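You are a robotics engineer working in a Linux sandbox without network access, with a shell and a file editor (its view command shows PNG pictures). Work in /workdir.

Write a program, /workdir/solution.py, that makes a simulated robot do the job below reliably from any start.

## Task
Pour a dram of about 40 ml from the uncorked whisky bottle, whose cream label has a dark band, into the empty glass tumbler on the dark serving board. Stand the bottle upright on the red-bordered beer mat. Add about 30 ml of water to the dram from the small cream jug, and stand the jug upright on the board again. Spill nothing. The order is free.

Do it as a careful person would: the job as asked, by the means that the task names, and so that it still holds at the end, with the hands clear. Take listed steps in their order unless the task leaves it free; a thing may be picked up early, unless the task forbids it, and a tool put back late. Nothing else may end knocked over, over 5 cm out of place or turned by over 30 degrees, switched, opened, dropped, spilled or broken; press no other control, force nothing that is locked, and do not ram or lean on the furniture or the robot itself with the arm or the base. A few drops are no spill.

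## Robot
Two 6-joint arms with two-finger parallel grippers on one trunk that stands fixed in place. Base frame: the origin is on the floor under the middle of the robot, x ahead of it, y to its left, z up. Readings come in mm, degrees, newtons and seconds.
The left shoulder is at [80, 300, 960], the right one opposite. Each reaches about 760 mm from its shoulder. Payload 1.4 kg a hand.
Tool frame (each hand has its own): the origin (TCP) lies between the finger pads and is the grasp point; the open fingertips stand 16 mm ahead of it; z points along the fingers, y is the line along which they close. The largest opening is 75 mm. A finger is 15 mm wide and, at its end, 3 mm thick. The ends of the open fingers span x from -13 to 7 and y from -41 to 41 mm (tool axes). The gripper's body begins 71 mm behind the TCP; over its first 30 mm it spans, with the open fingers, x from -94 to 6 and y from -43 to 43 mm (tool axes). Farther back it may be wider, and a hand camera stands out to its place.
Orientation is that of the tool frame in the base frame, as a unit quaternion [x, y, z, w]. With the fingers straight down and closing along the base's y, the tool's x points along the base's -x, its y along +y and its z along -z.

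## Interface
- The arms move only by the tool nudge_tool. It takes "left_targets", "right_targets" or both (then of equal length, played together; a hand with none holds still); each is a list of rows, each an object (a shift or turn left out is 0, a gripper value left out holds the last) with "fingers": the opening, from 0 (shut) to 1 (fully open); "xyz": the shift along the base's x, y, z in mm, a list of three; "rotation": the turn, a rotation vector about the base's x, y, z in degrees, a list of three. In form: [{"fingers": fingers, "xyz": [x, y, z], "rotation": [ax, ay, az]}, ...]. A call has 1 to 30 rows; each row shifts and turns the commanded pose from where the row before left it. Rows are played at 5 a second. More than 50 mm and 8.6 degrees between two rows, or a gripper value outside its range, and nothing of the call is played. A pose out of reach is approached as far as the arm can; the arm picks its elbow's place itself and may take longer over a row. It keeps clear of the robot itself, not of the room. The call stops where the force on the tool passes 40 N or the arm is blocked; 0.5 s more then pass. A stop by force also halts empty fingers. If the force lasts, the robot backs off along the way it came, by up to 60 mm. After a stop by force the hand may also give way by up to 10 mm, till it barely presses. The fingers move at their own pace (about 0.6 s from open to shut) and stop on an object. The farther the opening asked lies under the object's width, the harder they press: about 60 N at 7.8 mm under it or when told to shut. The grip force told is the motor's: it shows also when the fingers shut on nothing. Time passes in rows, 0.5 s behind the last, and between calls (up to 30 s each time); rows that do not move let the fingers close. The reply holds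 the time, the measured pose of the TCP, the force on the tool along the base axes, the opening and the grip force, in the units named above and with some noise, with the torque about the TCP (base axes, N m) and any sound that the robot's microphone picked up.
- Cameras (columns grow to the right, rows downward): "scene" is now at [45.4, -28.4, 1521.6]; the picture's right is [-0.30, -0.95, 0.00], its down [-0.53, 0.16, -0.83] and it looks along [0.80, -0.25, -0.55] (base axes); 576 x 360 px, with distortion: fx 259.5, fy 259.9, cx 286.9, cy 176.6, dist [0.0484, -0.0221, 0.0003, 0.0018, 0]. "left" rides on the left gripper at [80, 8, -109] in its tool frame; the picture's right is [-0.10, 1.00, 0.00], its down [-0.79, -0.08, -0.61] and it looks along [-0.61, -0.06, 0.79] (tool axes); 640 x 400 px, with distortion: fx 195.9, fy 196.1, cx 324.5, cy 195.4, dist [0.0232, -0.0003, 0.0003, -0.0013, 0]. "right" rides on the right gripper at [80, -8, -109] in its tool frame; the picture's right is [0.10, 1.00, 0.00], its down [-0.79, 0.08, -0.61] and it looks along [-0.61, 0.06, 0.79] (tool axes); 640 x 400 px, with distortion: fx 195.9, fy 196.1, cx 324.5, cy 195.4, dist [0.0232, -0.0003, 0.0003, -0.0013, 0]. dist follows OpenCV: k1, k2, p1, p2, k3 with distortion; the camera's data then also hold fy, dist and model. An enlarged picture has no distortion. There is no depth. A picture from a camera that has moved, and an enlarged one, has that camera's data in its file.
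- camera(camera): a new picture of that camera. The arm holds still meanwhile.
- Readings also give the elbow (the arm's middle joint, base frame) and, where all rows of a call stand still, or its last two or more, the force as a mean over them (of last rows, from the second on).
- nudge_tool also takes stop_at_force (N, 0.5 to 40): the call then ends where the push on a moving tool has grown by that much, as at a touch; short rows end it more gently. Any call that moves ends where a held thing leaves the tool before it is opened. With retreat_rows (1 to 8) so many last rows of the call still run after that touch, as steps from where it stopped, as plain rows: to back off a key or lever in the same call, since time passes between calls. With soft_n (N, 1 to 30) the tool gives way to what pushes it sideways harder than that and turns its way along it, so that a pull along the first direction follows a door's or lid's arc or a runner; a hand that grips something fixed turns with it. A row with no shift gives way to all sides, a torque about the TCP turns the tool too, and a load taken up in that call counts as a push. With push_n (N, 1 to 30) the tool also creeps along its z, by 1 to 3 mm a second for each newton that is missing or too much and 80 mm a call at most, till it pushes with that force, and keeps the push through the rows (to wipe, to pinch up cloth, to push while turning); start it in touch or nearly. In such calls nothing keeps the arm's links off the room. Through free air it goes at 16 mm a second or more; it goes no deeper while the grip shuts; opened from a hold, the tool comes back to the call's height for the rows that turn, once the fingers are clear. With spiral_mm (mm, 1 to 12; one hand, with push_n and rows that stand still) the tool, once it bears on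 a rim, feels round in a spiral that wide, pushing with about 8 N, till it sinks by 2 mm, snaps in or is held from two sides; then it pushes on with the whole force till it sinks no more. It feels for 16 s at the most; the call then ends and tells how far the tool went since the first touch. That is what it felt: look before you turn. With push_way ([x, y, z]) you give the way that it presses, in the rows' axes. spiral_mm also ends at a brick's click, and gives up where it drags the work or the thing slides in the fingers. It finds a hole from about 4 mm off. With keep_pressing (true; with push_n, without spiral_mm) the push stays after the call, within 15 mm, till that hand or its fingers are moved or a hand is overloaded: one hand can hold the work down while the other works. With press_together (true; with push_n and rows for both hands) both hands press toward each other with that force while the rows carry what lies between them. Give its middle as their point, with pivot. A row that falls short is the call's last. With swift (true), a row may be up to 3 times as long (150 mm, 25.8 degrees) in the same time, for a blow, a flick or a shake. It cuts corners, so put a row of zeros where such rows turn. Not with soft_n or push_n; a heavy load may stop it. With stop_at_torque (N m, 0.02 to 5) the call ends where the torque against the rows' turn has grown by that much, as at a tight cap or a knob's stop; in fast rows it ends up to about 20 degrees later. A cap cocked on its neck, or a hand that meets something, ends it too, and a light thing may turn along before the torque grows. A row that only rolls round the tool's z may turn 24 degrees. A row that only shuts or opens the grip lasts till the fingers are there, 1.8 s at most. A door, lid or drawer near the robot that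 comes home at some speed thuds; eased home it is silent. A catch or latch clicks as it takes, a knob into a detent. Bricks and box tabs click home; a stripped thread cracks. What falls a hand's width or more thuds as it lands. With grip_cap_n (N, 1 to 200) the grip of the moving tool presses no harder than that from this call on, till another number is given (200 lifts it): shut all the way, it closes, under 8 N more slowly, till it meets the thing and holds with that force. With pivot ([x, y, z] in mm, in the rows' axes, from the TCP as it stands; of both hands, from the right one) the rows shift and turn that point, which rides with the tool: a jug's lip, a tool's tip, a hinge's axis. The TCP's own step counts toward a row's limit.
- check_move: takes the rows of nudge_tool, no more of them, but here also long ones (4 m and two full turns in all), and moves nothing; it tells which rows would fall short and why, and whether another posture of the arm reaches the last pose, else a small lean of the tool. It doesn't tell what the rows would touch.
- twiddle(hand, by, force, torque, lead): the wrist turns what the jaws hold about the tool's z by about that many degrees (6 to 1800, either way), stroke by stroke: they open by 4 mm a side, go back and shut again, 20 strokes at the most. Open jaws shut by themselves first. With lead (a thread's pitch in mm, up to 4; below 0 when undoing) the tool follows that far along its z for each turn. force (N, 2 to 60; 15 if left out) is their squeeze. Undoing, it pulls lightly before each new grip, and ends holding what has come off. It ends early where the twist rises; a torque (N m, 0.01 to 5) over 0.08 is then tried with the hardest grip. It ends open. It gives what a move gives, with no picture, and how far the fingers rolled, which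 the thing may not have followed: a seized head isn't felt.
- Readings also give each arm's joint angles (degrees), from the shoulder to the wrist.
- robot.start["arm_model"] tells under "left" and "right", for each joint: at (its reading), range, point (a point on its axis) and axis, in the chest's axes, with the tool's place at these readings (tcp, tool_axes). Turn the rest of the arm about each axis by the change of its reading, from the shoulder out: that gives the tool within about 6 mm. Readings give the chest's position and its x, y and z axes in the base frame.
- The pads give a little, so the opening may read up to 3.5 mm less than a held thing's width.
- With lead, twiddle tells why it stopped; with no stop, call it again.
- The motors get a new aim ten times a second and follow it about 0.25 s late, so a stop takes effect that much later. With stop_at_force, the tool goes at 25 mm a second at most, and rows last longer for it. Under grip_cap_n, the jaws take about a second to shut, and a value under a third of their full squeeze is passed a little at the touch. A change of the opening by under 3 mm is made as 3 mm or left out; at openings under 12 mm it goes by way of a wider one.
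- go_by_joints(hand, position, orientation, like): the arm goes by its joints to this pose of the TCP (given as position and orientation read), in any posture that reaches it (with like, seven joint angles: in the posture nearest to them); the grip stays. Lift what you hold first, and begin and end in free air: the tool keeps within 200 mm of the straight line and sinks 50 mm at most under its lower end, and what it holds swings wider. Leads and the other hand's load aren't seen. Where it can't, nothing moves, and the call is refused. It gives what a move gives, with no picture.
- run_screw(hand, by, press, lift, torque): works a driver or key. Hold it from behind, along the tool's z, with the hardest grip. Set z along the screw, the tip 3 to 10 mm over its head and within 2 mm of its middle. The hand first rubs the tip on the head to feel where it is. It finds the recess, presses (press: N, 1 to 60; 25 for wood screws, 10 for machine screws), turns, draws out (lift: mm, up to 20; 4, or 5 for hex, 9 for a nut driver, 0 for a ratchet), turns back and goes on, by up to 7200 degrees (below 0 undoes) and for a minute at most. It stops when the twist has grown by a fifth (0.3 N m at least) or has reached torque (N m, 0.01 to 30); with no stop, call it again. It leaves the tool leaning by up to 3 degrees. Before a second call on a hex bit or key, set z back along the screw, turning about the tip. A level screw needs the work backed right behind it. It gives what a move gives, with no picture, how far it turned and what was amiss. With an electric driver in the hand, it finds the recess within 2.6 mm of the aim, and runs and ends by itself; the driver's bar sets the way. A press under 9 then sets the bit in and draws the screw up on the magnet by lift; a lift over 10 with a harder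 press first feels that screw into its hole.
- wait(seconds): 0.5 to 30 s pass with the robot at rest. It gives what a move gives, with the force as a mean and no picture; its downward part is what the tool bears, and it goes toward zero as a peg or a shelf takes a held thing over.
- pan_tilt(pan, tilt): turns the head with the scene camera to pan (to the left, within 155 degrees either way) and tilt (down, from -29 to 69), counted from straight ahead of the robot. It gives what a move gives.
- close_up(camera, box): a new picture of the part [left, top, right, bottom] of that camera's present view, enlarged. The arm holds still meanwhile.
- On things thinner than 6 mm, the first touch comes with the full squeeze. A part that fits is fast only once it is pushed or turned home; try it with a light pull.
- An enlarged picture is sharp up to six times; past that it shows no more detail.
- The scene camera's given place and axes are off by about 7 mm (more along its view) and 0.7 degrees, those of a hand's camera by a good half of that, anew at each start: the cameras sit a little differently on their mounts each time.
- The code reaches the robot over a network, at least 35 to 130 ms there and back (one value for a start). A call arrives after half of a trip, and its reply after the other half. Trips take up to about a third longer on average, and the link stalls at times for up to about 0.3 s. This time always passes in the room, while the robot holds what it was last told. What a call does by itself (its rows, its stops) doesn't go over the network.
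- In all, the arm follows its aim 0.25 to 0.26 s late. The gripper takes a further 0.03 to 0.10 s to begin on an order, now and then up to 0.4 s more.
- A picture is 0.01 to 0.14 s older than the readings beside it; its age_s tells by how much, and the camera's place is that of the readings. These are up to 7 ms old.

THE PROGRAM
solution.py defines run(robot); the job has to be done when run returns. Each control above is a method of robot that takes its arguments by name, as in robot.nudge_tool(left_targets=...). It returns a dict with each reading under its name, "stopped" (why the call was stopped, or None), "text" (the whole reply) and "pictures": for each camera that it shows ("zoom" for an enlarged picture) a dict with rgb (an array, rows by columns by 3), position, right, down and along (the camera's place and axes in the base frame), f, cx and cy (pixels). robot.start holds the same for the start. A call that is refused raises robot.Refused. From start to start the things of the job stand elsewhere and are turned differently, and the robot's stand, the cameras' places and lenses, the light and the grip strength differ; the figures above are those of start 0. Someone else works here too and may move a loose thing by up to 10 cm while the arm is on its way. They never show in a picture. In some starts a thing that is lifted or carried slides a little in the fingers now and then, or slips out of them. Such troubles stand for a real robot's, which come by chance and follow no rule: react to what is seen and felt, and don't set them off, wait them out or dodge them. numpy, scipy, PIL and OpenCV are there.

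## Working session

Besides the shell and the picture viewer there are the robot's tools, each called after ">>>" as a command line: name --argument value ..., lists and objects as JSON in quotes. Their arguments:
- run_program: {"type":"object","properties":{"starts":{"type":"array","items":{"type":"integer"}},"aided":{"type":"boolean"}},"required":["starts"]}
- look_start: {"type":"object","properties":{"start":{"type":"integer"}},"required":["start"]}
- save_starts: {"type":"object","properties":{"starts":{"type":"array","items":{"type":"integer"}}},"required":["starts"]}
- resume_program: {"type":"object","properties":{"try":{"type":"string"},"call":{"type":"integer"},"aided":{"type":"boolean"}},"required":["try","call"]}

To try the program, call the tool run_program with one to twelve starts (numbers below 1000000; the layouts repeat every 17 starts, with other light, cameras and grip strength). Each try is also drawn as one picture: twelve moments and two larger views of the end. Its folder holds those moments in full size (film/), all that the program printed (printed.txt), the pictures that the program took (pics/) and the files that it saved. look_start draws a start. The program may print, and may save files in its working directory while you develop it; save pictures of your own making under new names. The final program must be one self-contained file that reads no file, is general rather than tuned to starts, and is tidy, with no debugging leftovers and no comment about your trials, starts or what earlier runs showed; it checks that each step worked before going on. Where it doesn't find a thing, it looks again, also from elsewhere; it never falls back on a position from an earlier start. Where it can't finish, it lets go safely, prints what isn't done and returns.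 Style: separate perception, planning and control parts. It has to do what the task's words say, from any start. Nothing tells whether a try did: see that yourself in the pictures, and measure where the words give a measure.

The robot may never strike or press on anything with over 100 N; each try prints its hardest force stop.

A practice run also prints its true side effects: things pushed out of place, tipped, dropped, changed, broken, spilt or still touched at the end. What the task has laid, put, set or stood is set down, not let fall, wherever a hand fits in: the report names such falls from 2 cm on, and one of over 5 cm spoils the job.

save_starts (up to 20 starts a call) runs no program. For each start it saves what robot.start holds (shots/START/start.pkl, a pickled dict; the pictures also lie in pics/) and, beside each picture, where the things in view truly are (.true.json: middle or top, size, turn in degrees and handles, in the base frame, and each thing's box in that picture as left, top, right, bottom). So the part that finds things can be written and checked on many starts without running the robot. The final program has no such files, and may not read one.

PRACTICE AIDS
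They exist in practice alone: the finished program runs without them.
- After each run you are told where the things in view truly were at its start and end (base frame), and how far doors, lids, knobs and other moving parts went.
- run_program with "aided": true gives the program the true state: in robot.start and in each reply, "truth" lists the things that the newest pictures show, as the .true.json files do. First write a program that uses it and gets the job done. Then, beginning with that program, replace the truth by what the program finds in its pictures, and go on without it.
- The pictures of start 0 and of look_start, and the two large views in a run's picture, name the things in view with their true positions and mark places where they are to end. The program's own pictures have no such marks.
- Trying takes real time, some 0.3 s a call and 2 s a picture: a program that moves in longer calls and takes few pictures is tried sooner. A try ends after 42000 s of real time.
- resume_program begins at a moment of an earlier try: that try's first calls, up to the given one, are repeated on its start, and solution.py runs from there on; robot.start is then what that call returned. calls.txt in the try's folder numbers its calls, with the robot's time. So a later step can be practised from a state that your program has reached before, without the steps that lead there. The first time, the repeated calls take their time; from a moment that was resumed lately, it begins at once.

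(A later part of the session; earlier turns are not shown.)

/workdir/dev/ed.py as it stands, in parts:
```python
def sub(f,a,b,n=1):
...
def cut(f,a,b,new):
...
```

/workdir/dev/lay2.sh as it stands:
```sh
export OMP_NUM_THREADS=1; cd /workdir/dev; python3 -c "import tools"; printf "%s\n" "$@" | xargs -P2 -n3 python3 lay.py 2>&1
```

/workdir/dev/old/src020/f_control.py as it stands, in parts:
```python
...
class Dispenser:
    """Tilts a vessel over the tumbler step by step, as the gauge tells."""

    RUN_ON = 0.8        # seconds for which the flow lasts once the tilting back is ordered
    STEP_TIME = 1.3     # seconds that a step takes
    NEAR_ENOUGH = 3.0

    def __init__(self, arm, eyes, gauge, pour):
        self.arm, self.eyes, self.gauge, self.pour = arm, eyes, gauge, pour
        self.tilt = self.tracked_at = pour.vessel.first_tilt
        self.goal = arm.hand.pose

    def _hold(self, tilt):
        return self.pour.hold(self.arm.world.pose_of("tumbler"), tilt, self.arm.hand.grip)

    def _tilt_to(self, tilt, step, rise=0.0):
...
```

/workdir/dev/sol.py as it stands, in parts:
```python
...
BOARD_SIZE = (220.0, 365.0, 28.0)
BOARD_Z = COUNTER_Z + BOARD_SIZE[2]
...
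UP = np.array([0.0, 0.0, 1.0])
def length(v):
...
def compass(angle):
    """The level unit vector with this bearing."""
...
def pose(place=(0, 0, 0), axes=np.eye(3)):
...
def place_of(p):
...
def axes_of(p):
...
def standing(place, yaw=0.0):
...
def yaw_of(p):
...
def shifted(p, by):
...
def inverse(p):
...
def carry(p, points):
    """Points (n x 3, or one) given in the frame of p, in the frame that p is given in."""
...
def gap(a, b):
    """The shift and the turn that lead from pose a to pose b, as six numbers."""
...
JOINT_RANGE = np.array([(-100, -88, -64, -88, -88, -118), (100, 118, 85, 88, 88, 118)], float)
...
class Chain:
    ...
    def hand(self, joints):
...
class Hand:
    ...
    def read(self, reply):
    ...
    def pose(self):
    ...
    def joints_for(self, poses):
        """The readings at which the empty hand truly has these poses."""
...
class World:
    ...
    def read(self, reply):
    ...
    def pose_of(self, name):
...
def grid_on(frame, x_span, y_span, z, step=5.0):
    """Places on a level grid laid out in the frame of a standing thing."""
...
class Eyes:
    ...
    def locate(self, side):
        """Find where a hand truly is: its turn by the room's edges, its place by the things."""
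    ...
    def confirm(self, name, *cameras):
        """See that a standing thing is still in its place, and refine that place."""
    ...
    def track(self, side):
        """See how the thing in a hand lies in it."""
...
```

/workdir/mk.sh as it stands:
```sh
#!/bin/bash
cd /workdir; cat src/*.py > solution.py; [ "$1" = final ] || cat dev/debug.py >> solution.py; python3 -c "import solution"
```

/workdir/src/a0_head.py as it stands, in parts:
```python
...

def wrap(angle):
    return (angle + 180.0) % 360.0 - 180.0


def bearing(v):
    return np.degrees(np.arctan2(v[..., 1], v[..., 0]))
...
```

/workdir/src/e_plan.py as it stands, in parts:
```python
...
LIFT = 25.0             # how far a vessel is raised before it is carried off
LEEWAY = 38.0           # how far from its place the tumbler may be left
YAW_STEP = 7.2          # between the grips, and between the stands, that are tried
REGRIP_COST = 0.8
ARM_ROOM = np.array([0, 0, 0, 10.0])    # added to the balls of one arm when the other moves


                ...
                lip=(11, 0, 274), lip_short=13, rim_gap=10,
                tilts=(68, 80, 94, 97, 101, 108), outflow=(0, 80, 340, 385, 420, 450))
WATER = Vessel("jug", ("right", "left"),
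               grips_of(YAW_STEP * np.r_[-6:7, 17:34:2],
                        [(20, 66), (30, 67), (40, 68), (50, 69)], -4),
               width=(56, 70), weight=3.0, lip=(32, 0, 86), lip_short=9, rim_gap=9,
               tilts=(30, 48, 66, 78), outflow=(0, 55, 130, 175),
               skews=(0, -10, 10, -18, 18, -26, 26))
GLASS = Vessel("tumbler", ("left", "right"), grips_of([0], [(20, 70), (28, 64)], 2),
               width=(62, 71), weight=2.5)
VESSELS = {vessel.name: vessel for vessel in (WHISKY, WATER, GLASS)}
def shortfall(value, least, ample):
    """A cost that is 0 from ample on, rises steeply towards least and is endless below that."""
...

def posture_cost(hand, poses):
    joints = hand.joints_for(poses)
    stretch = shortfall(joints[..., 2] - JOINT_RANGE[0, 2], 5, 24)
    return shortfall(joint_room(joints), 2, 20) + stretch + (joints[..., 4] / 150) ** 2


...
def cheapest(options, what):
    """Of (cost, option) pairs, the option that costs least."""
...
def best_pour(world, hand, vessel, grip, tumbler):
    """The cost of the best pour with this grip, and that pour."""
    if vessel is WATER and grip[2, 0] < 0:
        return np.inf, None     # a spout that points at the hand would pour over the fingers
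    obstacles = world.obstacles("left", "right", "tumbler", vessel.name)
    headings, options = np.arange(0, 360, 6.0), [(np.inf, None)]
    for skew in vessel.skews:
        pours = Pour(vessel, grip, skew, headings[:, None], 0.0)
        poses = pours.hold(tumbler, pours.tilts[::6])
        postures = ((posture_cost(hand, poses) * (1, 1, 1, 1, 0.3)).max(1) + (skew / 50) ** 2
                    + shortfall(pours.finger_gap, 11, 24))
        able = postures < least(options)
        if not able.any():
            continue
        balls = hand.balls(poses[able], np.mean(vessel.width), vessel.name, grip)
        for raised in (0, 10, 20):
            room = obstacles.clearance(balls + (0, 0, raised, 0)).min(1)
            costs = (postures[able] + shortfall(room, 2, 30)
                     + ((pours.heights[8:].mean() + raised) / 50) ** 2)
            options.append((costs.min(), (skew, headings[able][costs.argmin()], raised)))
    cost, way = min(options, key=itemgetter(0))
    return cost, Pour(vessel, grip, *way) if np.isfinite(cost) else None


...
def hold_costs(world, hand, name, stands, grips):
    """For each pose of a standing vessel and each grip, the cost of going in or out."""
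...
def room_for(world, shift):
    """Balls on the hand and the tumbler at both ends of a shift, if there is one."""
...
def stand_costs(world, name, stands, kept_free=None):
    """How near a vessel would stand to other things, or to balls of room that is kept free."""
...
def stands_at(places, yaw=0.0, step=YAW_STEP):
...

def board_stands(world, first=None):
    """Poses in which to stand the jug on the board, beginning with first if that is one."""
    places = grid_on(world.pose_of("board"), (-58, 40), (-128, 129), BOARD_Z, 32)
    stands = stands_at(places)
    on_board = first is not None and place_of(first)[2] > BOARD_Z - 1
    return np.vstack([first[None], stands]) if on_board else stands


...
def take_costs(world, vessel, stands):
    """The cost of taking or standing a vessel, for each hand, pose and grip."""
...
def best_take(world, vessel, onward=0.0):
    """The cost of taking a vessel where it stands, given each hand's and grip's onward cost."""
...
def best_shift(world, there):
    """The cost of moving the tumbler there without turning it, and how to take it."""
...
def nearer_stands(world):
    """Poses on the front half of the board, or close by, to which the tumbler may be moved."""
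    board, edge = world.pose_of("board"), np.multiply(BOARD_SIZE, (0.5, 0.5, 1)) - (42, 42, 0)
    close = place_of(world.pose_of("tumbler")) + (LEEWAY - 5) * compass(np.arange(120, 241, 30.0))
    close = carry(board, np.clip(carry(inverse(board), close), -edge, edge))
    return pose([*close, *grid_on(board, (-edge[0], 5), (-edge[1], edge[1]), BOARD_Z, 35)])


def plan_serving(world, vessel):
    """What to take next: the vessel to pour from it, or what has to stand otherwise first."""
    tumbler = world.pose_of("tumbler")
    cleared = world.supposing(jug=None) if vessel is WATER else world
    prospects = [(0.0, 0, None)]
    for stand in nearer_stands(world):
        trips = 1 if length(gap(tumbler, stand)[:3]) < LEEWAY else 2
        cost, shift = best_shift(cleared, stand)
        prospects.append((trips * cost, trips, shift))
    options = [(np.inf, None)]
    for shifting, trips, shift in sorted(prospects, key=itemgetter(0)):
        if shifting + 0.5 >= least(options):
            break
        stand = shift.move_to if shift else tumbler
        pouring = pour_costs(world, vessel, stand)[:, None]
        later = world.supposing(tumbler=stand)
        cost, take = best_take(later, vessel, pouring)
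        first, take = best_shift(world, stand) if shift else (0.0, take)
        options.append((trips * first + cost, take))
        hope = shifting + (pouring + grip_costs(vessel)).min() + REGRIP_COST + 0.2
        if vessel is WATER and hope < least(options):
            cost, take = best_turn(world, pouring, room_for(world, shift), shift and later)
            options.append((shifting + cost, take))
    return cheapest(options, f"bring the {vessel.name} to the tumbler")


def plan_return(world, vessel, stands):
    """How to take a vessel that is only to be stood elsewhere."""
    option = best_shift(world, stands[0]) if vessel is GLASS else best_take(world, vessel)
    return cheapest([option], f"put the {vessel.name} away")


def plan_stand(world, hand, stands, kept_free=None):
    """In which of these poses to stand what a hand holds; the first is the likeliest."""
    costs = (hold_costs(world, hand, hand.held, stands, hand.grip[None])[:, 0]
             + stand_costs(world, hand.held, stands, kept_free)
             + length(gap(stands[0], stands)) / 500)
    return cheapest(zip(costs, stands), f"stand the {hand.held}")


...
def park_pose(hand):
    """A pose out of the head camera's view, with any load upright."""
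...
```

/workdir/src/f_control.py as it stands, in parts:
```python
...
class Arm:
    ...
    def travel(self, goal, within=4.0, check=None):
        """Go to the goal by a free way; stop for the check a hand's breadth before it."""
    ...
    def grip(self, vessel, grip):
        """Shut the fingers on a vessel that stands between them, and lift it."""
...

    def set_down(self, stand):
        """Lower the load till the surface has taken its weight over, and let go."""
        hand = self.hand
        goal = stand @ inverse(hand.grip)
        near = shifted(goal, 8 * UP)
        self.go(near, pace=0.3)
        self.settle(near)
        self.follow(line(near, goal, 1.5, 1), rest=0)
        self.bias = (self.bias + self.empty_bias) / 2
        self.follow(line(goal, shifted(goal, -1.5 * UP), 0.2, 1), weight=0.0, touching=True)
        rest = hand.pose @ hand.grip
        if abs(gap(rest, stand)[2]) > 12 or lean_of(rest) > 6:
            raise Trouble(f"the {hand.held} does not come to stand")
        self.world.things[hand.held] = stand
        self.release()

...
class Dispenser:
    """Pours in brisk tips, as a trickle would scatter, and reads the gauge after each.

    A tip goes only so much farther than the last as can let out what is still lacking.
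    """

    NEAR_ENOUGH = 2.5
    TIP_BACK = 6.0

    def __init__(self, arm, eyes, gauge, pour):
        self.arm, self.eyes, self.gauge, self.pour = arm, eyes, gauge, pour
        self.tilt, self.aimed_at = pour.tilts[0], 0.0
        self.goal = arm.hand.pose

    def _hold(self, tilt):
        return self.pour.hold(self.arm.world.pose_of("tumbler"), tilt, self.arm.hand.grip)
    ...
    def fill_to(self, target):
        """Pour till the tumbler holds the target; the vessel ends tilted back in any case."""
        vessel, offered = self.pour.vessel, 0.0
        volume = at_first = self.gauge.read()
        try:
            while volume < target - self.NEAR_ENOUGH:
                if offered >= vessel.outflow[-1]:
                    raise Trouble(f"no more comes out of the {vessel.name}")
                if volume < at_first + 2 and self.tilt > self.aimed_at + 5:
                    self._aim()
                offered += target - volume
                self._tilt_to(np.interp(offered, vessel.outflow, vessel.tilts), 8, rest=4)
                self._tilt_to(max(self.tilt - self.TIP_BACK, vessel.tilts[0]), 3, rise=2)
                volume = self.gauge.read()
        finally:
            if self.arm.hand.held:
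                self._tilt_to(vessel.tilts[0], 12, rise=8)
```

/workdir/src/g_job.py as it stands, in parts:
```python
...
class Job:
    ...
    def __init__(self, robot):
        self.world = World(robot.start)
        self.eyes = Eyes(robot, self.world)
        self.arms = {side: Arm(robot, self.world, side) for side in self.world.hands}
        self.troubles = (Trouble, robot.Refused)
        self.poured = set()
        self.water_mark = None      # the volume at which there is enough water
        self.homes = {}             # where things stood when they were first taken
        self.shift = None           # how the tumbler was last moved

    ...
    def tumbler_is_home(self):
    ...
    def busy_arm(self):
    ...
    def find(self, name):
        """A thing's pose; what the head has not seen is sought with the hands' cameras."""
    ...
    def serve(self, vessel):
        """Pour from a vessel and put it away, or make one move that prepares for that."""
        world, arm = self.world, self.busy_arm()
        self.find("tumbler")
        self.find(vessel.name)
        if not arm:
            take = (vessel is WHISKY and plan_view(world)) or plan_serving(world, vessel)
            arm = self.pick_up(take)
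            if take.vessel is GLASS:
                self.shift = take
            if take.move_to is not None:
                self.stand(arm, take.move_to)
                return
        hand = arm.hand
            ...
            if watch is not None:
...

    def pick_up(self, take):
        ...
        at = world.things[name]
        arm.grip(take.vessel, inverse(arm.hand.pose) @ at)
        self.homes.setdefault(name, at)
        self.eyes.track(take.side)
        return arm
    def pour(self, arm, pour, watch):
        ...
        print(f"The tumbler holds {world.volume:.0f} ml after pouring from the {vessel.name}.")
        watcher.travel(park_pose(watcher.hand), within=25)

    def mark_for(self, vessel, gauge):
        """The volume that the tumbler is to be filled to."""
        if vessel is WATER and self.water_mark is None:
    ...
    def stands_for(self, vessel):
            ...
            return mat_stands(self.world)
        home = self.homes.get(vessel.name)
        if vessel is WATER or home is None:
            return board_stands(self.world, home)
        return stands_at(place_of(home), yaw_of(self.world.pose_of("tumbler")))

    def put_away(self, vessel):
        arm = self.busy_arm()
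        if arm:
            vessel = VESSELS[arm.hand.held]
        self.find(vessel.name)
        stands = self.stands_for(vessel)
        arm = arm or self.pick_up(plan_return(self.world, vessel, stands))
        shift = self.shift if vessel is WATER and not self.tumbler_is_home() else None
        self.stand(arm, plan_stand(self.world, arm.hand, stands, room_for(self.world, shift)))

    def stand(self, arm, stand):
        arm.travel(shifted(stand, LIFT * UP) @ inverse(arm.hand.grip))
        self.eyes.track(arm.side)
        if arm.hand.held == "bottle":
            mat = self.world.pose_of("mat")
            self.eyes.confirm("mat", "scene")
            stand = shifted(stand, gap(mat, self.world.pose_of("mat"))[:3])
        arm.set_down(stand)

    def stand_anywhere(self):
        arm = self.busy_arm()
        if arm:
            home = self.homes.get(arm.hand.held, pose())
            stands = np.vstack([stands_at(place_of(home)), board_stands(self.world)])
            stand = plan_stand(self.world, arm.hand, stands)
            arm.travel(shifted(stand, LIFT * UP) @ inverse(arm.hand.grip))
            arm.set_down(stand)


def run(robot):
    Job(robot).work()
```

```bash
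cd /workdir && cp -r src dev/old/src024 && cat dev/ed.py && cat dev/lay.py dev/lay2.sh && cat > /tmp/e.py <<'E'
import sys; sys.path.insert(0,'/workdir/dev')
from ed import *
f='src/e_plan.py'
sub(f,"outflow=(0, 80, 340, 385, 420, 450))","outflow=(0, 80, 340, 385, 415, 445))")
sub(f,"""               tilts=(30, 48, 66, 78), outflow=(0, 55, 130, 175),
               skews=(0, -10, 10, -18, 18, -26, 26))""","""               tilts=(30, 48, 78), outflow=(0, 55, 162), skews=(0, -10, 10, -18, 18, -26, 26))""")
sub(f,"""def posture_cost(hand, poses):
    joints = hand.joints_for(poses)
    stretch = shortfall(joints[..., 2] - JOINT_RANGE[0, 2], 5, 24)
""",'''def posture_cost(hand, poses, least_bend=5):
    """How near the joints come to their ends, and the elbow to being straight."""
    joints = hand.joints_for(poses)
    stretch = shortfall(joints[..., 2] - JOINT_RANGE[0, 2], least_bend, 24)
''')
sub(f,"""        postures = ((posture_cost(hand, poses) * (1, 1, 1, 1, 0.3)).max(1) + (skew / 50) ** 2
                    + shortfall(pours.finger_gap, 11, 24))
""","""        postures = ((posture_cost(hand, poses, 4 + 7 * use) * use).max(1) + (skew / 50) ** 2
                    + shortfall(pours.finger_gap, 11, 24))
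""")
sub(f,"""    headings, options = np.arange(0, 360, 6.0), [(np.inf, None)]
""","""    headings, options = np.arange(0, 360, 6.0), [(np.inf, None)]
    use = np.array([1, 1, 1, 1, 0.3])       # the steepest tilt is seldom needed
""")
sub(f,'''def board_stands(world, first=None):''','''def places_by(world, at, distance):
    """Places on the board at this distance from a pose, on the robot's side of it."""
    board = world.pose_of("board")
    places = place_of(at) + distance * compass(np.arange(120, 241, 30.0))
    return carry(board, np.clip(carry(inverse(board), places), -BOARD_EDGE, BOARD_EDGE))


def stands_near(world, at):
    """A pose in which to stand a vessel, and others that are a little nearer or turned."""
    places = np.vstack([place_of(at), *(places_by(world, at, by) for by in (8, 16, 26))])
    return standing(places[:, None], yaw_of(at) + np.r_[0, -18:19:6]).reshape(-1, 4, 4)


def board_stands(world, first=None):''')
cut(f,'''    board, edge = world.pose_of("board"), np''','''def plan_serving''','''    (x, y, _), close = BOARD_EDGE, places_by(world, world.pose_of("tumbler"), LEEWAY - 5)
    return pose([*close, *grid_on(world.pose_of("board"), (-x, 5), (-y, y), BOARD_Z, 35)])


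''')
sub(f,"""REGRIP_COST = 0.8
""","""REGRIP_COST = 0.8
BOARD_EDGE = np.multiply(BOARD_SIZE, (0.5, 0.5, 1)) - (42, 42, 0)   # for a vessel's middle
""")
sub(f,"""    costs = (hold_costs(world, hand, hand.held, stands, hand.grip[None])[:, 0]
             + stand_costs(world, hand.held, stands, kept_free)
             + length(gap(stands[0], stands)) / 500)
""","""    away = length(gap(stands[0], stands))
    costs = (hold_costs(world, hand, hand.held, stands, hand.grip[None])[:, 0]
             + stand_costs(world, hand.held, stands, kept_free) + 0.7 * away / away.max())
""")
sub(f,"the first is the likeliest","the first is preferred")
f='src/f_control.py'
sub(f,"""    NEAR_ENOUGH = 2.5
""","""    NEAR_ENOUGH = 3.0
    LEFT_OVER = 0.15    # of what a tip gave, so much more comes with the next
""")
sub(f,"""        volume = at_first = self.gauge.read()
""","""        volume = before = at_first = self.gauge.read()
""")
sub(f,"""                offered += target - volume
""","""                offered += target - volume - self.LEFT_OVER * (volume - before)
""")
sub(f,"""                volume = self.gauge.read()
        finally""","""                before, volume = volume, self.gauge.read()
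        finally""")
f='src/g_job.py'
sub(f,"""        watcher.travel(park_pose(watcher.hand), within=25)

""","""        watcher.travel(park_pose(watcher.hand), within=25)
        self.eyes.locate(watcher.side)

""")
sub(f,"self.stand(arm, take.move_to)","self.stand(arm, stands_near(world, take.move_to))")
sub(f,"""        self.homes.setdefault(name, at)
""","""        self.homes[name] = pose(place_of(self.homes.get(name, at)), axes_of(at))
""")
sub(f,"# where things stood when they were first taken","# where things first stood, turned as when they were last taken")
cut(f,"""        home = self.homes.get(vessel.name)
""","""def run(robot)""",'''        home = self.homes.get(vessel.name)
        return (board_stands if vessel is WATER else stands_near)(self.world, home)

    def put_away(self, vessel):
        world, arm = self.world, self.busy_arm()
        if not arm:
            self.find(vessel.name)
            arm = self.pick_up(plan_return(world, vessel, self.stands_for(vessel)))
        vessel = VESSELS[arm.hand.held]
        shift = self.shift if vessel is WATER and not self.tumbler_is_home() else None
        self.stand(arm, self.stands_for(vessel), room_for(world, shift))

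    def stand(self, arm, stands, kept_free=None):
        """Stand the load in one of these poses; failing that, where it can be taken anew."""
        try:
            stand = plan_stand(self.world, arm.hand, stands, kept_free)
        except Trouble:
            self.stand_anywhere()
            raise
        arm.hover(stand)
        self.eyes.track(arm.side)
        if arm.hand.held == "bottle":
            mat = self.world.pose_of("mat")
            self.eyes.confirm("mat", "scene")
            stand = shifted(stand, gap(mat, self.world.pose_of("mat"))[:3])
        arm.set_down(stand)

    def stand_anywhere(self):
        arm = self.busy_arm()
        if arm:
            home = self.homes.get(arm.hand.held, pose())
            stands = np.vstack([stands_at(place_of(home)), board_stands(self.world)])
            stand = plan_stand(self.world, arm.hand, stands)
            arm.hover(stand)
            arm.set_down(stand)


''')
sub('src/f_control.py',"""    def set_down(self, stand):""",'''    def hover(self, stand):
        self.travel(shifted(stand, LIFT * UP) @ inverse(self.hand.grip))

    def set_down(self, stand):''')
cut('src/e_plan.py',"""    option = best_shift(world, stands[0])""","""def plan_stand""",'''    if vessel is GLASS:
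        options = [best_shift(world, pose(place)) for place in np.unique(place_of(stands), axis=0)]
    else:
        options = [best_take(world, vessel, take_costs(world, vessel, stands).min(1)[:, None])]
    return cheapest(options, f"put the {vessel.name} away")


''')
E
python3 /tmp/e.py && ./mk.sh && python3 dev/names.py | head -1
```

```text
def sub(f,a,b,n=1):
    f='/workdir/'+f; s=open(f).read(); assert s.count(a)==n,(f,a,s.count(a)); open(f,'w').write(s.replace(a,b))
def cut(f,a,b,new):
    f='/workdir/'+f; s=open(f).read(); assert s.count(a)==1,(f,a,s.count(a)); i=s.index(a); j=s.index(b,i) if b else len(s); open(f,'w').write(s[:i]+new+s[j:])
from tools import *
T="""675,17/563,-149/685,162/562,-262,68/596,-264,-95
584,121/596,-145/709,111/553,-254,-97/615,-278,-97
628,171/543,-18/505,265/567,-167,-97/616,-151,-84
652,-26/646,-162/703,138/532,-298,-136/588,-301,-97
569,83/555,-79/539,203/543,-207,-129/592,-200,-89
702,117/614,-23/563,214/594,-151,-90/659,-167,-90
528,196/692,26/707,222/587,-137,44/643,-122,-86
505,135/572,8/645,279/538,-122,-86/604,-134,-86
578,39/615,-113/761,103/573,-269,-140/627,-266,-96
690,216/595,20/554,282/607,-116,-83/673,-125,-83
532,109/679,-30/641,142/563,-63,-72/610,-177,-86
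526,186/573,15/640,211/550,-95,-85/616,-106,-85
648,144/694,-18/715,293/621,-174,-88/686,-161,-85
616,15/556,-112/631,142/544,-253,-98/601,-264,-94
608,134/570,-17/604,261/653,-189,5/629,-154,-87
600,0/585,-150/640,120/540,-278,85/600,-285,-93
600,110/556,-50/626,235/545,-178,129/608,-185,-86"""
IDS=[0,1,2,3,4,5,6,9,10,11,12,13,14,15,16,7,8]
def world(i):
    b,t,m,j,B=[[float(x) for x in p.split(',')] for p in T.split('\n')[IDS.index(i%17)].split('/')]
    R=np.random.default_rng(i); U=R.uniform
    if i>16: B=[U(585,690),U(-305,-100),U(-97,-83)]
    r={'time_s':0,'chest position':[0,0,960]}
    for s,g in(('left',1),('right',-1)):
        P=hand_pose((300,360*g,1080),-20*g,55); r[s+'_position']=place_of(P); r[s+'_orientation']=Rotation.from_matrix(axes_of(P)).as_quat(); r[s+'_opening']=75
    w=World(r); Bd=standing((*B[:2],903),B[2]+90); w.room_yaw=B[2]+90
    for s,g in(('left',1),('right',-1)): w.hands[s].mount=pose((80,8*g,-109),turn(turn_of(np.array([[-.1*g,1,0],[-.79,-.08*g,-.61],[-.61,-.06*g,.79]]).T)))
    w.things=dict(board=Bd,bottle=standing((*b,903)),tumbler=standing((*t,931)),mat=standing((*m,903)),jug=standing(np.r_[j[:2],931]+16*compass(j[2]+180),j[2]+180),jar=standing(carry(Bd,(-50,-127,28))),dasher=standing(carry(Bd,(50,63,28))))
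    while i>16:
        t,j,b,m=[carry(Bd,p) for p in((U(-62,80),U(110,155),28),(U(-70,10),U(-40,35) if U()<.85 else U(35,135),28),(U(-93,58),U(270,336),0),(U(-96,95),U(314,450),0))]
        w.things.update(bottle=standing(b),tumbler=standing(t),mat=standing(m),jug=standing(j,U(40,110) if U()<.6 else U(0,360)))
        if length(b-m)>105 and length(j-place_of(w.things['jar']))>104 and all(w.obstacles('left','right','furniture',n).clearance(moved_balls(w.things[n],vessel_balls(n)))>8 for n in('jug','tumbler')) and t[0]<700 and m[0]<765 and b[0]<705: break
    return w
def put(h,P): h.joints=h.joints_for(P)
out=[]
def tr(w,h,P):
    try: plan_route(w,h.side,P)
    except Trouble:
        O=w.obstacles(h.side,h.held); L=line(h.pose,P,25,8); print(h.held,place_of(h.pose).round(),h.joints.round(),place_of(P).round(),h.joints_for(P).round(),O.clearance(h.balls(np.array([h.pose,P]))),joint_room(h.joints_for(L)).round(),O.clearance(h.balls(L)).round()); raise
    put(h,P)
def handle(w,v,t):
        if v is GLASS: w.shift=t
        G=t.grip; g=t.at@inverse(G)
        h=w.hands[t.side]; o=w.hands['left' if t.side=='right' else 'right']; home=w.things[v.name]
        out.append(f"{v.name[0]}{t.side[0]} h{bearing(g[:3,2]):.0f} p{-np.degrees(np.arcsin(g[2,2])):.0f} d{wrap(yaw_of(g@G)-bearing(g[:3,2])):.0f} c{hold_costs(w,h,v.name,t.at[None],G[None])[0,0]:.1f}")
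        up=LIFT
        tr(w,h,backed_off(g,85)); put(h,shifted(g,up*UP)); del w.things[v.name]; h.held=v.name; h.grip=G; h.opening=65
        if t.move_to is None:
            c,p=best_pour(w,h,v,G,w.things['tumbler']); cw,W=best_watch(w,h.side,p); cheapest([(cw,W)],"watch"); tr(w,o,W)
            tr(w,h,shifted(p.hold(w.things['tumbler'],v.tilts[0]),8*UP))
            tr(w,o,park_pose(o)); s=plan_stand(w,h,mat_stands(w) if v is WHISKY else board_stands(w,home),room_for(w,getattr(w,"shift",None)) if v is WATER else None)
            e=place_of(W@o.mount)-place_of(w.things['tumbler']); out[-1]+=f" pour{p.heading:.0f}/{p.skew}+{p.raised} g{p.finger_gap:.0f} c{c:.2f} w{bearing(e):.0f},{length(e):.0f}"
            if v is WHISKY: out[-1]=f"b{c:.1f}"
            out[-1]+=f" W{cw:.1f}"
        else: s=t.move_to; out[-1]+=f" MOVE {gap(t.at,s)[[0,1,5]].round().astype(int)}"
        tr(w,h,shifted(s,up*UP)@inverse(G)); h.held=None; h.opening=75; w.things[v.name]=s; put(h,backed_off(s@inverse(G),85)); tr(w,h,park_pose(h)); tr(w,o,park_pose(o))
def sim(w,verb=True):
    out.clear(); home=place_of(w.things['tumbler'])
    for v in(WHISKY,WATER):
      for k in range(6):
        t=(v is WHISKY and plan_view(w)) or plan_serving(w,v); handle(w,t.vessel,t)
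        if t.move_to is None: break
    if length(home-place_of(w.things['tumbler']))>LEEWAY: handle(w,GLASS,cheapest([best_shift(w,pose(home))],'back'))
    return out
if __name__=='__main__':
    import traceback
    for i in [int(a) for a in sys.argv[1:]] or IDS:
        t0=time.time()
        try: print(i,*sim(world(i)),'%.0fs'%(time.time()-t0),sep=' | ',flush=True)
        except Trouble as e: print(i,'FAIL',*out,e,[f.lineno for f in traceback.extract_tb(e.__traceback__)])
export OMP_NUM_THREADS=1; cd /workdir/dev; python3 -c "import tools"; printf "%s\n" "$@" | xargs -P2 -n3 python3 lay.py 2>&1
unused defs ['wrap'] long []
```

```bash
cd /workdir && cat > /tmp/e.py <<'E'
import sys; sys.path.insert(0,'/workdir/dev')
from ed import *
sub('src/e_plan.py',"np.r_[0, -18:19:6]","np.r_[0, -6, 6, -12, 12]")
f='src/g_job.py'
sub(f,"""        arm.grip(take.vessel, inverse(arm.hand.pose) @ at)
        self.homes[name] = pose(place_of(self.homes.get(name, at)), axes_of(at))
""","""        self.homes[name] = pose(place_of(self.homes.get(name, at)), axes_of(at))
        arm.grip(take.vessel, inverse(arm.hand.pose) @ at)
""")
sub(f,"""            home = self.homes.get(arm.hand.held, pose())
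            stands = np.vstack([stands_at(place_of(home)), board_stands(self.world)])
""","""            home = self.homes[arm.hand.held]
            stands = np.vstack([stands_at(place_of(home), yaw_of(home)), board_stands(self.world)])
""")
sub('src/a0_head.py',"""def wrap(angle):
    return (angle + 180.0) % 360.0 - 180.0


""","")
sub('dev/lay.py',"IDS=[0","wrap=lambda a:(a+180)%360-180\nIDS=[0")
sub('dev/lay.py',"else: s=t.move_to;","else: s=plan_stand(w,h,stands_near(w,t.move_to));")
sub('dev/lay.py',"cheapest([best_shift(w,pose(home))],'back')","plan_return(w,GLASS,stands_near(w,pose(home)))")
E
python3 /tmp/e.py && ./mk.sh && python3 dev/names.py | head -1; timeout 570 bash dev/lay2.sh 6 14 11 0 16 8 3 5 9 12 1 2 4 7 10 13 15 | cut -c1-420
```

```text
unused defs [] long []
6 | b0.2 W0.1 | jr h15 p20 d-151 c0.0 MOVE [  7  54 -37] | jr h36 p40 d151 c0.0 MOVE [  0   0 -50] | jl h-14 p20 d151 c0.0 MOVE [  0   0 -58] | tl h-32 p20 d0 c0.1 MOVE [-127  -14    0] | jr h50 p20 d29 c0.2 pour114/-26+0 g18 c0.73 w144,326 W0.1 | tl h-36 p20 d0 c0.0 MOVE [101   8   0] | 91s
14 | b0.2 W0.1 | jr h49 p40 d43 c0.8 MOVE [  8  -8 -49] | tr h20 p20 d0 c0.5 MOVE [-85 -45   0] | jr h14 p20 d29 c0.0 pour102/-26+0 g18 c0.73 w132,326 W0.1 | tl h-32 p20 d0 c0.0 MOVE [59 41  0] | 41s
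0 | b0.2 W0.0 | jr h10 p40 d-122 c1.6 MOVE [-18  18 -46] | jr h22 p50 d-180 c0.1 MOVE [  0   0 -58] | jr h22 p40 d122 c0.1 MOVE [  0   0 -66] | jr h35 p50 d43 c2.4 MOVE [  0   0 -49] | jr h7 p20 d22 c0.0 pour90/-18+0 g25 c0.41 w138,326 W0.1 | 149s
11 | b0.2 W0.0 | jr h54 p40 d43 c0.3 MOVE [ 10 -32 -47] | tl h-28 p28 d0 c0.0 MOVE [ -5 -27   0] | jr h22 p20 d29 c0.0 pour108/-26+0 g18 c0.85 w138,326 W0.1 | 52s
3 | b0.2 W0.1 | tr h0 p28 d0 c0.0 MOVE [-113  -27    0] | jr h15 p30 d29 c0.0 pour96/-10+0 g24 c0.32 w132,326 W0.1 | tr h0 p28 d0 c0.0 MOVE [88 25  0] | 27s
5 | b0.2 W0.0 | jr h54 p40 d36 c0.4 MOVE [  7 -32 -47] | tl h-32 p28 d0 c0.0 MOVE [-23 -16   0] | jr h14 p20 d29 c0.0 pour108/-26+0 g18 c0.73 w138,326 W0.1 | 40s
16 | b0.2 W0.0 | jr h-24 p30 d-151 c0.5 MOVE [-66  33  45] | jr h-7 p20 d-122 c0.1 MOVE [ 0  0 36] | jl h-65 p20 d-29 c1.9 pour252/26+0 g18 c0.79 w-150,378 W0.1 | 113s
8 | b0.2 W0.0 | jr h-22 p20 d-29 c0.1 pour312/18+0 g22 c0.42 w102,326 W0.4 | 7s
12 | jr h79 p30 d29 c0.3 MOVE [  26 -131  -65] | b0.2 W0.1 | tr h4 p20 d0 c0.4 MOVE [-144  -47    0] | jr h14 p30 d29 c0.0 pour108/-18+0 g20 c0.48 w132,326 W0.1 | tl h-40 p20 d0 c0.0 MOVE [118  44   0] | 28s
9 | b0.2 W0.1 | jr h51 p50 d43 c0.0 MOVE [  9 -32 -51] | tr h32 p28 d0 c0.0 MOVE [-33  -6   0] | jr h22 p20 d22 c0.0 pour108/-26+0 g21 c0.57 w144,326 W0.1 | 49s
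4 | b0.2 W0.0 | jr h22 p20 d29 c0.0 pour96/-18+0 g22 c0.42 w138,326 W0.1 | 6s
1 | b0.2 W0.0 | jr h40 p50 d43 c0.0 MOVE [  6  -1 -47] | jr h14 p20 d22 c0.0 pour90/-26+0 g21 c0.58 w132,326 W0.1 | 17s
7 | b0.2 W0.0 | jr h-59 p30 d-36 c0.4 pour288/18+0 g16 c0.80 w162,378 W0.3 | 27s
2 | b0.2 W0.0 | jr h40 p50 d43 c0.5 MOVE [-11  -6 -40] | jr h22 p20 d22 c0.0 pour108/-26+0 g21 c0.57 w144,326 W0.1 | 22s
10 | b0.2 W0.0 | jr h11 p20 d29 c0.0 pour90/-26+0 g18 c0.89 w144,378 W0.1 | 6s
13 | b0.2 W0.1 | jr h52 p50 d43 c0.0 MOVE [ 10 -32 -45] | jr h22 p20 d29 c0.0 pour108/-26+0 g18 c1.01 w138,326 W0.1 | 34s
15 | b0.2 W0.0 | jr h39 p50 d43 c0.0 MOVE [ -1   9 -46] | jr h14 p20 d22 c0.0 pour96/-18+0 g25 c0.42 w138,326 W0.1 | 17s
```

```bash
cd /workdir && cat > /tmp/e.py <<'E'
import sys; sys.path.insert(0,'/workdir/dev')
from ed import *
f='src/e_plan.py'
sub(f,"0.7 * away / away.max())","np.sqrt(away / away.max()))")
sub(f,"""        options = [best_shift(world, pose(place)) for place in np.unique(place_of(stands), axis=0)]
""","""        options = [best_shift(world, pose(place)) for place in np.unique(place_of(stands), axis=0)]
        options = [(cost + length(gap(stands[0], take.move_to)[:3]) / 80, take)
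                   for cost, take in options]
""")
E
python3 /tmp/e.py && ./mk.sh && python3 dev/names.py | head -1; grep " take " runs/024_start204/trace.txt | cut -c1-140;  export OMP_NUM_THREADS=1; cd dev; (python3 lay.py 0 3 12 & python3 lay.py 6 14 16; wait) | cut -c1-420
```

```text
unused defs [] long []
 10   10.1 take bottle left [ 678.1   15.1 1040.7] h-26 p4 d -90  dt 1.54
191  203.7 take jug right [ 555.  -280.4 1001.6] h8 p40 d -122 MOVE [ 538.8 -261.2  931. ] y-158 l0.0 dt 38.92
231  283.6 take jug right [ 533.8 -258.5 1001.6] h20 p40 d 180 MOVE [ 538.9 -261.2  931. ] y144 l0.0 dt 33.37
273  366.5 take jug right [ 531.5 -255.7 1001.6] h23 p40 d 122 MOVE [ 539.2 -261.3  931. ] y72 l0.0 dt 33.00
314  449.6 take jug right [ 537.3 -262.3 1003.1] h29 p50 d 43 MOVE [ 539.6 -261.3  931. ] y29 l0.0 dt 12.52
362  521.1 take jug right [ 532.8 -259.2  998.4] h9 p20 d 22  dt 1.97
6 | b0.2 W0.1 | jr h15 p20 d-151 c0.0 MOVE [  7  54 -37] | jr h36 p40 d151 c0.0 MOVE [  0   0 -50] | jl h-14 p20 d151 c0.0 MOVE [  0   0 -58] | tl h-32 p20 d0 c0.1 MOVE [-127  -14    0] | jr h50 p20 d29 c0.2 pour114/-26+0 g18 c0.73 w144,326 W0.1 | tl h-32 p20 d0 c0.0 MOVE [127  14   0] | 91s
0 | b0.2 W0.0 | jr h10 p40 d-122 c1.6 MOVE [-18  18 -46] | jr h22 p50 d-180 c0.1 MOVE [  0   0 -58] | jr h22 p40 d122 c0.1 MOVE [  0   0 -72] | jr h29 p50 d43 c0.5 MOVE [  0   0 -43] | jr h7 p20 d22 c0.0 pour90/-18+0 g25 c0.41 w138,326 W0.1 | 128s
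14 | b0.2 W0.1 | jr h49 p40 d43 c0.8 MOVE [  8  -8 -49] | tr h20 p20 d0 c0.5 MOVE [-85 -45   0] | jr h14 p20 d29 c0.0 pour102/-26+0 g18 c0.73 w132,326 W0.1 | tr h16 p20 d0 c0.0 MOVE [78 41  0] | 40s
3 | b0.2 W0.1 | tr h0 p28 d0 c0.0 MOVE [-113  -27    0] | jr h15 p30 d29 c0.0 pour96/-10+0 g24 c0.32 w132,326 W0.1 | tr h0 p28 d0 c0.0 MOVE [113  27   0] | 24s
12 | jr h79 p30 d29 c0.3 MOVE [  26 -131  -65] | b0.2 W0.1 | tr h4 p20 d0 c0.4 MOVE [-144  -47    0] | jr h14 p30 d29 c0.0 pour108/-18+0 g20 c0.48 w132,326 W0.1 | tl h-32 p20 d0 c0.0 MOVE [128  45   0] | 27s
16 | b0.2 W0.0 | jr h-24 p30 d-151 c0.5 MOVE [-66  33  45] | jr h-7 p20 d-122 c0.1 MOVE [ 0  0 36] | jl h-65 p20 d-29 c1.9 pour252/26+0 g18 c0.79 w-150,378 W0.1 | 111s
```

>>> run_program --starts '[320,312,309,318,307,315,321,322,306,317,313,316]'

```text
start 320: the program ran to its end; ended at 348 s after 310 calls; force stops 0; side effects: none; picture: runs/025_start320/film.png
truly, at the start (base frame, mm): 
truly, at the end (base frame, mm): whisky bottle middle [712.0, 293.0, 1042.0], turned 65.0 degrees; medium tumbler middle [694.0, -18.0, 975.0], turned 82.0 degrees; beer mat middle [715.0, 293.0, 904.0], turned 49.0 degrees; water jug middle [625.0, -181.0, 974.0], turned -95.0 degrees; serving board top [686.0, -161.0, 931.0], turned -85.0 degrees; cork stopper middle [593.0, 349.0, 919.0], turned -85.0 degrees; glass jar middle [646.0, -291.0, 1006.0], turned -85.0 degrees
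truly, parts that move: top bar drawer slides from 0 (shut) to 415 (open) mm: 0 at the start, 0 to 0 on the way, 0 at the end
The tumbler holds 42 ml after pouring from the bottle.
199 Looking again, as there is no free way to bring the jug to the tumbler.
205 Looking again, as there is no free way to bring the jug to the tumbler.
211 Looking again, as there is no free way to bring the jug to the tumbler.
217 Looking again, as there is no free way to bring the jug to the tumbler.
268 Looking again, as there is no free way to bring the jug to the tumbler.
274 Looking again, as there is no free way to bring the jug to the tumbler.
280 Looking again, as there is no free way to bring the jug to the tumbler.
286 Looking again, as there is no free way to bring the jug to the tumbler.
292 Looking again, as there is no free way to bring the jug to the tumbler.
298 Looking again, as there is no free way to bring the jug to the tumbler.
304 Looking again, as there is no free way to bring the jug to the tumbler.
310 Looking again, as there is no free way to bring the jug to the tumbler.
Not done: add the water.

start 312: the program ran to its end; ended at 941 s after 670 calls; force stops 0; side effects: none; picture: runs/025_start312/film.png
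truly, at the start (base frame, mm): 
truly, at the end (base frame, mm): whisky bottle middle [708.0, 223.0, 1042.0], turned -44.0 degrees; medium tumbler middle [669.0, 20.0, 975.0], turned -162.0 degrees; beer mat middle [707.0, 222.0, 904.0], turned -136.0 degrees; water jug middle [582.0, -140.0, 974.0], turned -119.0 degrees; serving board top [643.0, -122.0, 931.0], turned -86.0 degrees; cork stopper middle [559.0, 389.0, 919.0], turned -86.0 degrees; glass jar middle [602.0, -252.0, 1006.0], turned -86.0 degrees
truly, parts that move: top bar drawer slides from 0 (shut) to 415 (open) mm: 0 at the start, 0 to 0 on the way, 0 at the end
The tumbler holds 40 ml after pouring from the bottle.
249  323.9 STOPPED stopped in row 6 (right hand): the held thing left the tool; the commanded pose is now the measured one
249 Looking again, as the jug slipped out of the fingers.
327  469.1 STOPPED stopped in row 6 (left hand): the held thing left the tool; the commanded pose is now the measured one
327 Looking again, as the jug slipped out of the fingers.
397  598.5 STOPPED stopped in row 11 (right hand): the held thing left the tool; the commanded pose is now the measured one
397 Looking again, as the jug slipped out of the fingers.
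483  729.4 STOPPED stopped in row 4 (right hand): the held thing left the tool; the commanded pose is now the measured one
483 Looking again, as the jug slipped out of the fingers.
The tumbler holds 68 ml after pouring from the jug.
The dram is poured and watered; the bottle and the jug are put away.

start 309: the program ran to its end; ended at 473 s after 380 calls; force stops 0; side effects: none; picture: runs/025_start309/film.png
truly, at the start (base frame, mm): 
truly, at the end (base frame, mm): whisky bottle middle [708.0, 140.0, 1042.0], turned 159.0 degrees; medium tumbler middle [643.0, -164.0, 975.0], turned -169.0 degrees; beer mat middle [703.0, 138.0, 904.0], turned -177.0 degrees; water jug middle [529.0, -303.0, 974.0], turned -138.0 degrees; serving board top [588.0, -301.0, 931.0], turned -97.0 degrees; glass jar middle [523.0, -421.0, 1006.0], turned -97.0 degrees; serving board middle [588.0, -301.0, 917.0], turned -97.0 degrees; cork stopper middle [600.0, 217.0, 919.0], turned -97.0 degrees; dasher top middle [645.0, -244.0, 1034.0], turned -97.0 degrees; dasher bottle middle [645.0, -244.0, 978.0], turned -97.0 degrees
truly, parts that move: top bar drawer slides from 0 (shut) to 415 (open) mm: 0 at the start, 0 to 0 on the way, 0 at the end
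The tumbler holds 37 ml after pouring from the bottle.
The tumbler holds 68 ml after pouring from the jug.
The dram is poured and watered; the bottle and the jug are put away.

start 318: the program ran to its end; ended at 828 s after 628 calls; force stops 0; side effects: none; picture: runs/025_start318/film.png
truly, at the start (base frame, mm): whisky bottle middle [532.0, 109.0, 1040.0], turned -105.0 degrees; medium tumbler middle [679.0, -30.0, 975.0], turned -2.0 degrees; beer mat middle [641.0, 142.0, 904.0], turned 105.0 degrees; water jug middle [563.0, -63.0, 974.0], turned -72.0 degrees; serving board top [610.0, -177.0, 931.0], turned -86.0 degrees; glass jar middle [569.0, -307.0, 1006.0], turned -86.0 degrees; serving board middle [610.0, -177.0, 917.0], turned -86.0 degrees; top bar drawer middle [661.0, 488.0, 752.0], slid to 0.0 (shut 0.0, open 415.0); pint glass middle [716.0, 117.0, 713.0], turned -86.0 degrees; dasher bottle middle [655.0, -111.0, 978.0], turned -86.0 degrees; second bar drawer middle [661.0, 488.0, 615.0], slid to 0.0 (shut 0.0, open 415.0); dasher top middle [655.0, -111.0, 1034.0], turned -86.0 degrees
truly, at the end (base frame, mm): whisky bottle middle [639.0, 141.0, 1042.0], turned -90.0 degrees; medium tumbler middle [654.0, -30.0, 975.0], turned 9.0 degrees; beer mat middle [641.0, 142.0, 904.0], turned 105.0 degrees; water jug middle [539.0, -191.0, 974.0], turned -149.0 degrees; serving board top [610.0, -177.0, 931.0], turned -86.0 degrees; cork stopper middle [523.0, 333.0, 919.0], turned -86.0 degrees; glass jar middle [569.0, -307.0, 1006.0], turned -86.0 degrees; serving board middle [610.0, -177.0, 917.0], turned -86.0 degrees
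truly, parts that move: top bar drawer slides from 0 (shut) to 415 (open) mm: 0 at the start, 0 to 0 on the way, 0 at the end; second bar drawer slides from 0 (shut) to 415 (open) mm: 0 at the start, 0 to 0 on the way, 0 at the end
The tumbler holds 39 ml after pouring from the bottle.
264 Looking again, as the left hand does not get to its aim.
407  558.9 STOPPED stopped in row 6 (right hand): the held thing left the tool; the commanded pose is now the measured one
407 Looking again, as the jug slipped out of the fingers.
434  597.0 STOPPED stopped in row 7 (right hand): the held thing left the tool; the commanded pose is now the measured one
434 Looking again, as the jug slipped out of the fingers.
455 Looking again, as the jug is not seen where it stood.
The tumbler holds 72 ml after pouring from the jug.
The dram is poured and watered; the bottle and the jug are put away.

start 307: the program ran to its end; ended at 405 s after 359 calls; force stops 0; side effects: none; picture: runs/025_start307/film.png
truly, at the start (base frame, mm): 
truly, at the end (base frame, mm): whisky bottle middle [705.0, 108.0, 1042.0], turned 136.0 degrees; medium tumbler middle [596.0, -145.0, 975.0], turned -126.0 degrees; beer mat middle [709.0, 111.0, 904.0], turned 144.0 degrees; water jug middle [538.0, -250.0, 974.0], turned -147.0 degrees; serving board top [615.0, -278.0, 931.0], turned -97.0 degrees; glass jar middle [550.0, -398.0, 1006.0], turned -97.0 degrees; serving board middle [615.0, -278.0, 917.0], turned -97.0 degrees; cork stopper middle [627.0, 239.0, 919.0], turned -97.0 degrees; dasher top middle [672.0, -221.0, 1034.0], turned -97.0 degrees; dasher bottle middle [672.0, -221.0, 978.0], turned -97.0 degrees
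truly, parts that move: top bar drawer slides from 0 (shut) to 415 (open) mm: 0 at the start, 0 to 0 on the way, 0 at the end
The tumbler holds 42 ml after pouring from the bottle.
The tumbler holds 75 ml after pouring from the jug.
The dram is poured and watered; the bottle and the jug are put away.

start 315: the program ran to its end; ended at 486 s after 398 calls; force stops 0; side effects: none; picture: runs/025_start315/film.png
truly, at the start (base frame, mm): whisky bottle middle [505.0, 135.0, 1040.0], turned 164.0 degrees; medium tumbler middle [572.0, 8.0, 975.0], turned 166.0 degrees; beer mat middle [645.0, 279.0, 904.0], turned -36.0 degrees; water jug middle [538.0, -122.0, 974.0], turned -86.0 degrees; serving board top [604.0, -134.0, 931.0], turned -86.0 degrees; glass jar middle [563.0, -264.0, 1006.0], turned -86.0 degrees; serving board middle [604.0, -134.0, 917.0], turned -86.0 degrees; top bar drawer middle [658.0, 531.0, 752.0], slid to 0.0 (shut 0.0, open 415.0); pint glass middle [711.0, 160.0, 713.0], turned -86.0 degrees; dasher bottle middle [650.0, -68.0, 978.0], turned -86.0 degrees; pint glass middle [717.0, 53.0, 713.0], turned -56.0 degrees; dasher top middle [650.0, -68.0, 1034.0], turned -86.0 degrees; second bar drawer middle [658.0, 531.0, 615.0], slid to 0.0 (shut 0.0, open 415.0)
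truly, at the end (base frame, mm): 
truly, parts that move: top bar drawer slides from 0 (shut) to 415 (open) mm: 0 at the start, 0 to 0 on the way, 0 at the end; second bar drawer slides from 0 (shut) to 415 (open) mm: 0 at the start, 0 to 0 on the way, 0 at the end
The tumbler holds 43 ml after pouring from the bottle.
The tumbler holds 89 ml after pouring from the jug.
The dram is poured and watered; the bottle and the jug are put away.

start 321: the program ran to its end; ended at 415 s after 355 calls; force stops 0; side effects: none; picture: runs/025_start321/film.png
truly, at the start (base frame, mm): 
truly, at the end (base frame, mm): whisky bottle middle [626.0, 142.0, 1042.0], turned 75.0 degrees; medium tumbler middle [556.0, -112.0, 975.0], turned 55.0 degrees; beer mat middle [631.0, 142.0, 904.0], turned 135.0 degrees; water jug middle [531.0, -254.0, 974.0], turned -144.0 degrees; serving board top [601.0, -264.0, 931.0], turned -94.0 degrees; glass jar middle [542.0, -387.0, 1006.0], turned -94.0 degrees; cork stopper middle [591.0, 254.0, 919.0], turned -94.0 degrees; serving board middle [601.0, -264.0, 917.0], turned -94.0 degrees; dasher top middle [656.0, -205.0, 1034.0], turned -94.0 degrees; dasher bottle middle [656.0, -205.0, 978.0], turned -94.0 degrees
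truly, parts that move: top bar drawer slides from 0 (shut) to 415 (open) mm: 0 at the start, 0 to 0 on the way, 0 at the end
The tumbler holds 41 ml after pouring from the bottle.
The tumbler holds 72 ml after pouring from the jug.
The dram is poured and watered; the bottle and the jug are put away.

start 322: the program ran to its end; ended at 623 s after 453 calls; force stops 0; side effects: none; picture: runs/025_start322/film.png
truly, at the start (base frame, mm): 
truly, at the end (base frame, mm): whisky bottle middle [600.0, 261.0, 1042.0], turned 75.0 degrees; medium tumbler middle [570.0, -17.0, 975.0], turned -9.0 degrees; beer mat middle [604.0, 261.0, 904.0], turned -57.0 degrees; water jug middle [621.0, -184.0, 974.0], turned -175.0 degrees; serving board top [629.0, -154.0, 931.0], turned -87.0 degrees; cork stopper middle [554.0, 358.0, 919.0], turned -87.0 degrees; glass jar middle [585.0, -283.0, 1006.0], turned -87.0 degrees; serving board middle [629.0, -154.0, 917.0], turned -87.0 degrees
truly, parts that move: top bar drawer slides from 0 (shut) to 415 (open) mm: 0 at the start, 0 to 0 on the way, 0 at the end
The tumbler holds 42 ml after pouring from the bottle.
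The tumbler holds 73 ml after pouring from the jug.
The dram is poured and watered; the bottle and the jug are put away.

start 306: the program ran to its end; ended at 595 s after 439 calls; force stops 0; side effects: none; picture: runs/025_start306/film.png
truly, at the start (base frame, mm): 
truly, at the end (base frame, mm): whisky bottle middle [680.0, 163.0, 1042.0], turned -13.0 degrees; medium tumbler middle [563.0, -149.0, 975.0], turned -11.0 degrees; beer mat middle [685.0, 162.0, 904.0], turned -155.0 degrees; water jug middle [542.0, -272.0, 974.0], turned 153.0 degrees; glass jar middle [536.0, -387.0, 1006.0], turned -95.0 degrees; cork stopper middle [589.0, 253.0, 919.0], turned -95.0 degrees; serving board middle [596.0, -264.0, 917.0], turned -95.0 degrees; dasher top middle [652.0, -205.0, 1034.0], turned -95.0 degrees; dasher bottle middle [652.0, -205.0, 978.0], turned -95.0 degrees
truly, parts that move: top bar drawer slides from 0 (shut) to 415 (open) mm: 0 at the start, 0 to 0 on the way, 0 at the end
The tumbler holds 40 ml after pouring from the bottle.
214  265.6 STOPPED stopped in row 8 (right hand): the held thing left the tool; the commanded pose is now the measured one
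214 Looking again, as the jug slipped out of the fingers.
The tumbler holds 72 ml after pouring from the jug.
The dram is poured and watered; the bottle and the jug are put away.

start 317: the program ran to its end; ended at 527 s after 401 calls; force stops 0; side effects: none; picture: runs/025_start317/film.png
truly, at the start (base frame, mm): 
truly, at the end (base frame, mm): whisky bottle middle [551.0, 283.0, 1042.0], turned -103.0 degrees; medium tumbler middle [595.0, 20.0, 975.0], turned -166.0 degrees; beer mat middle [554.0, 282.0, 904.0], turned -26.0 degrees; water jug middle [595.0, -91.0, 974.0], turned 135.0 degrees; serving board top [673.0, -125.0, 931.0], turned -83.0 degrees; cork stopper middle [565.0, 381.0, 919.0], turned -83.0 degrees; glass jar middle [638.0, -257.0, 1006.0], turned -83.0 degrees
truly, parts that move: top bar drawer slides from 0 (shut) to 415 (open) mm: 0 at the start, 0 to 0 on the way, 0 at the end
The tumbler holds 43 ml after pouring from the bottle.
The tumbler holds 73 ml after pouring from the jug.
The dram is poured and watered; the bottle and the jug are put away.

start 313: the program ran to its end; ended at 362 s after 307 calls; force stops 0; side effects: none; picture: runs/025_start313/film.png
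truly, at the start (base frame, mm): 
truly, at the end (base frame, mm): 
The tumbler holds 43 ml after pouring from the bottle.
The tumbler holds 74 ml after pouring from the jug.
The dram is poured and watered; the bottle and the jug are put away.

start 316: the program ran to its end; ended at 364 s after 319 calls; force stops 0; side effects: none; picture: runs/025_start316/film.png
truly, at the start (base frame, mm): 
truly, at the end (base frame, mm): whisky bottle middle [748.0, 110.0, 1042.0], turned 138.0 degrees; medium tumbler middle [615.0, -113.0, 975.0], turned -30.0 degrees; beer mat middle [761.0, 103.0, 904.0], turned 14.0 degrees; water jug middle [571.0, -271.0, 974.0], turned -145.0 degrees; serving board top [627.0, -266.0, 931.0], turned -96.0 degrees; glass jar middle [563.0, -386.0, 1006.0], turned -96.0 degrees; cork stopper middle [635.0, 252.0, 919.0], turned -96.0 degrees; serving board middle [627.0, -266.0, 917.0], turned -96.0 degrees; dasher top middle [684.0, -209.0, 1034.0], turned -96.0 degrees; dasher bottle middle [684.0, -209.0, 978.0], turned -96.0 degrees
truly, parts that move: top bar drawer slides from 0 (shut) to 415 (open) mm: 0 at the start, 0 to 0 on the way, 0 at the end
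The tumbler holds 40 ml after pouring from the bottle.
The tumbler holds 69 ml after pouring from the jug.
The dram is poured and watered; the bottle and the jug are put away.
```

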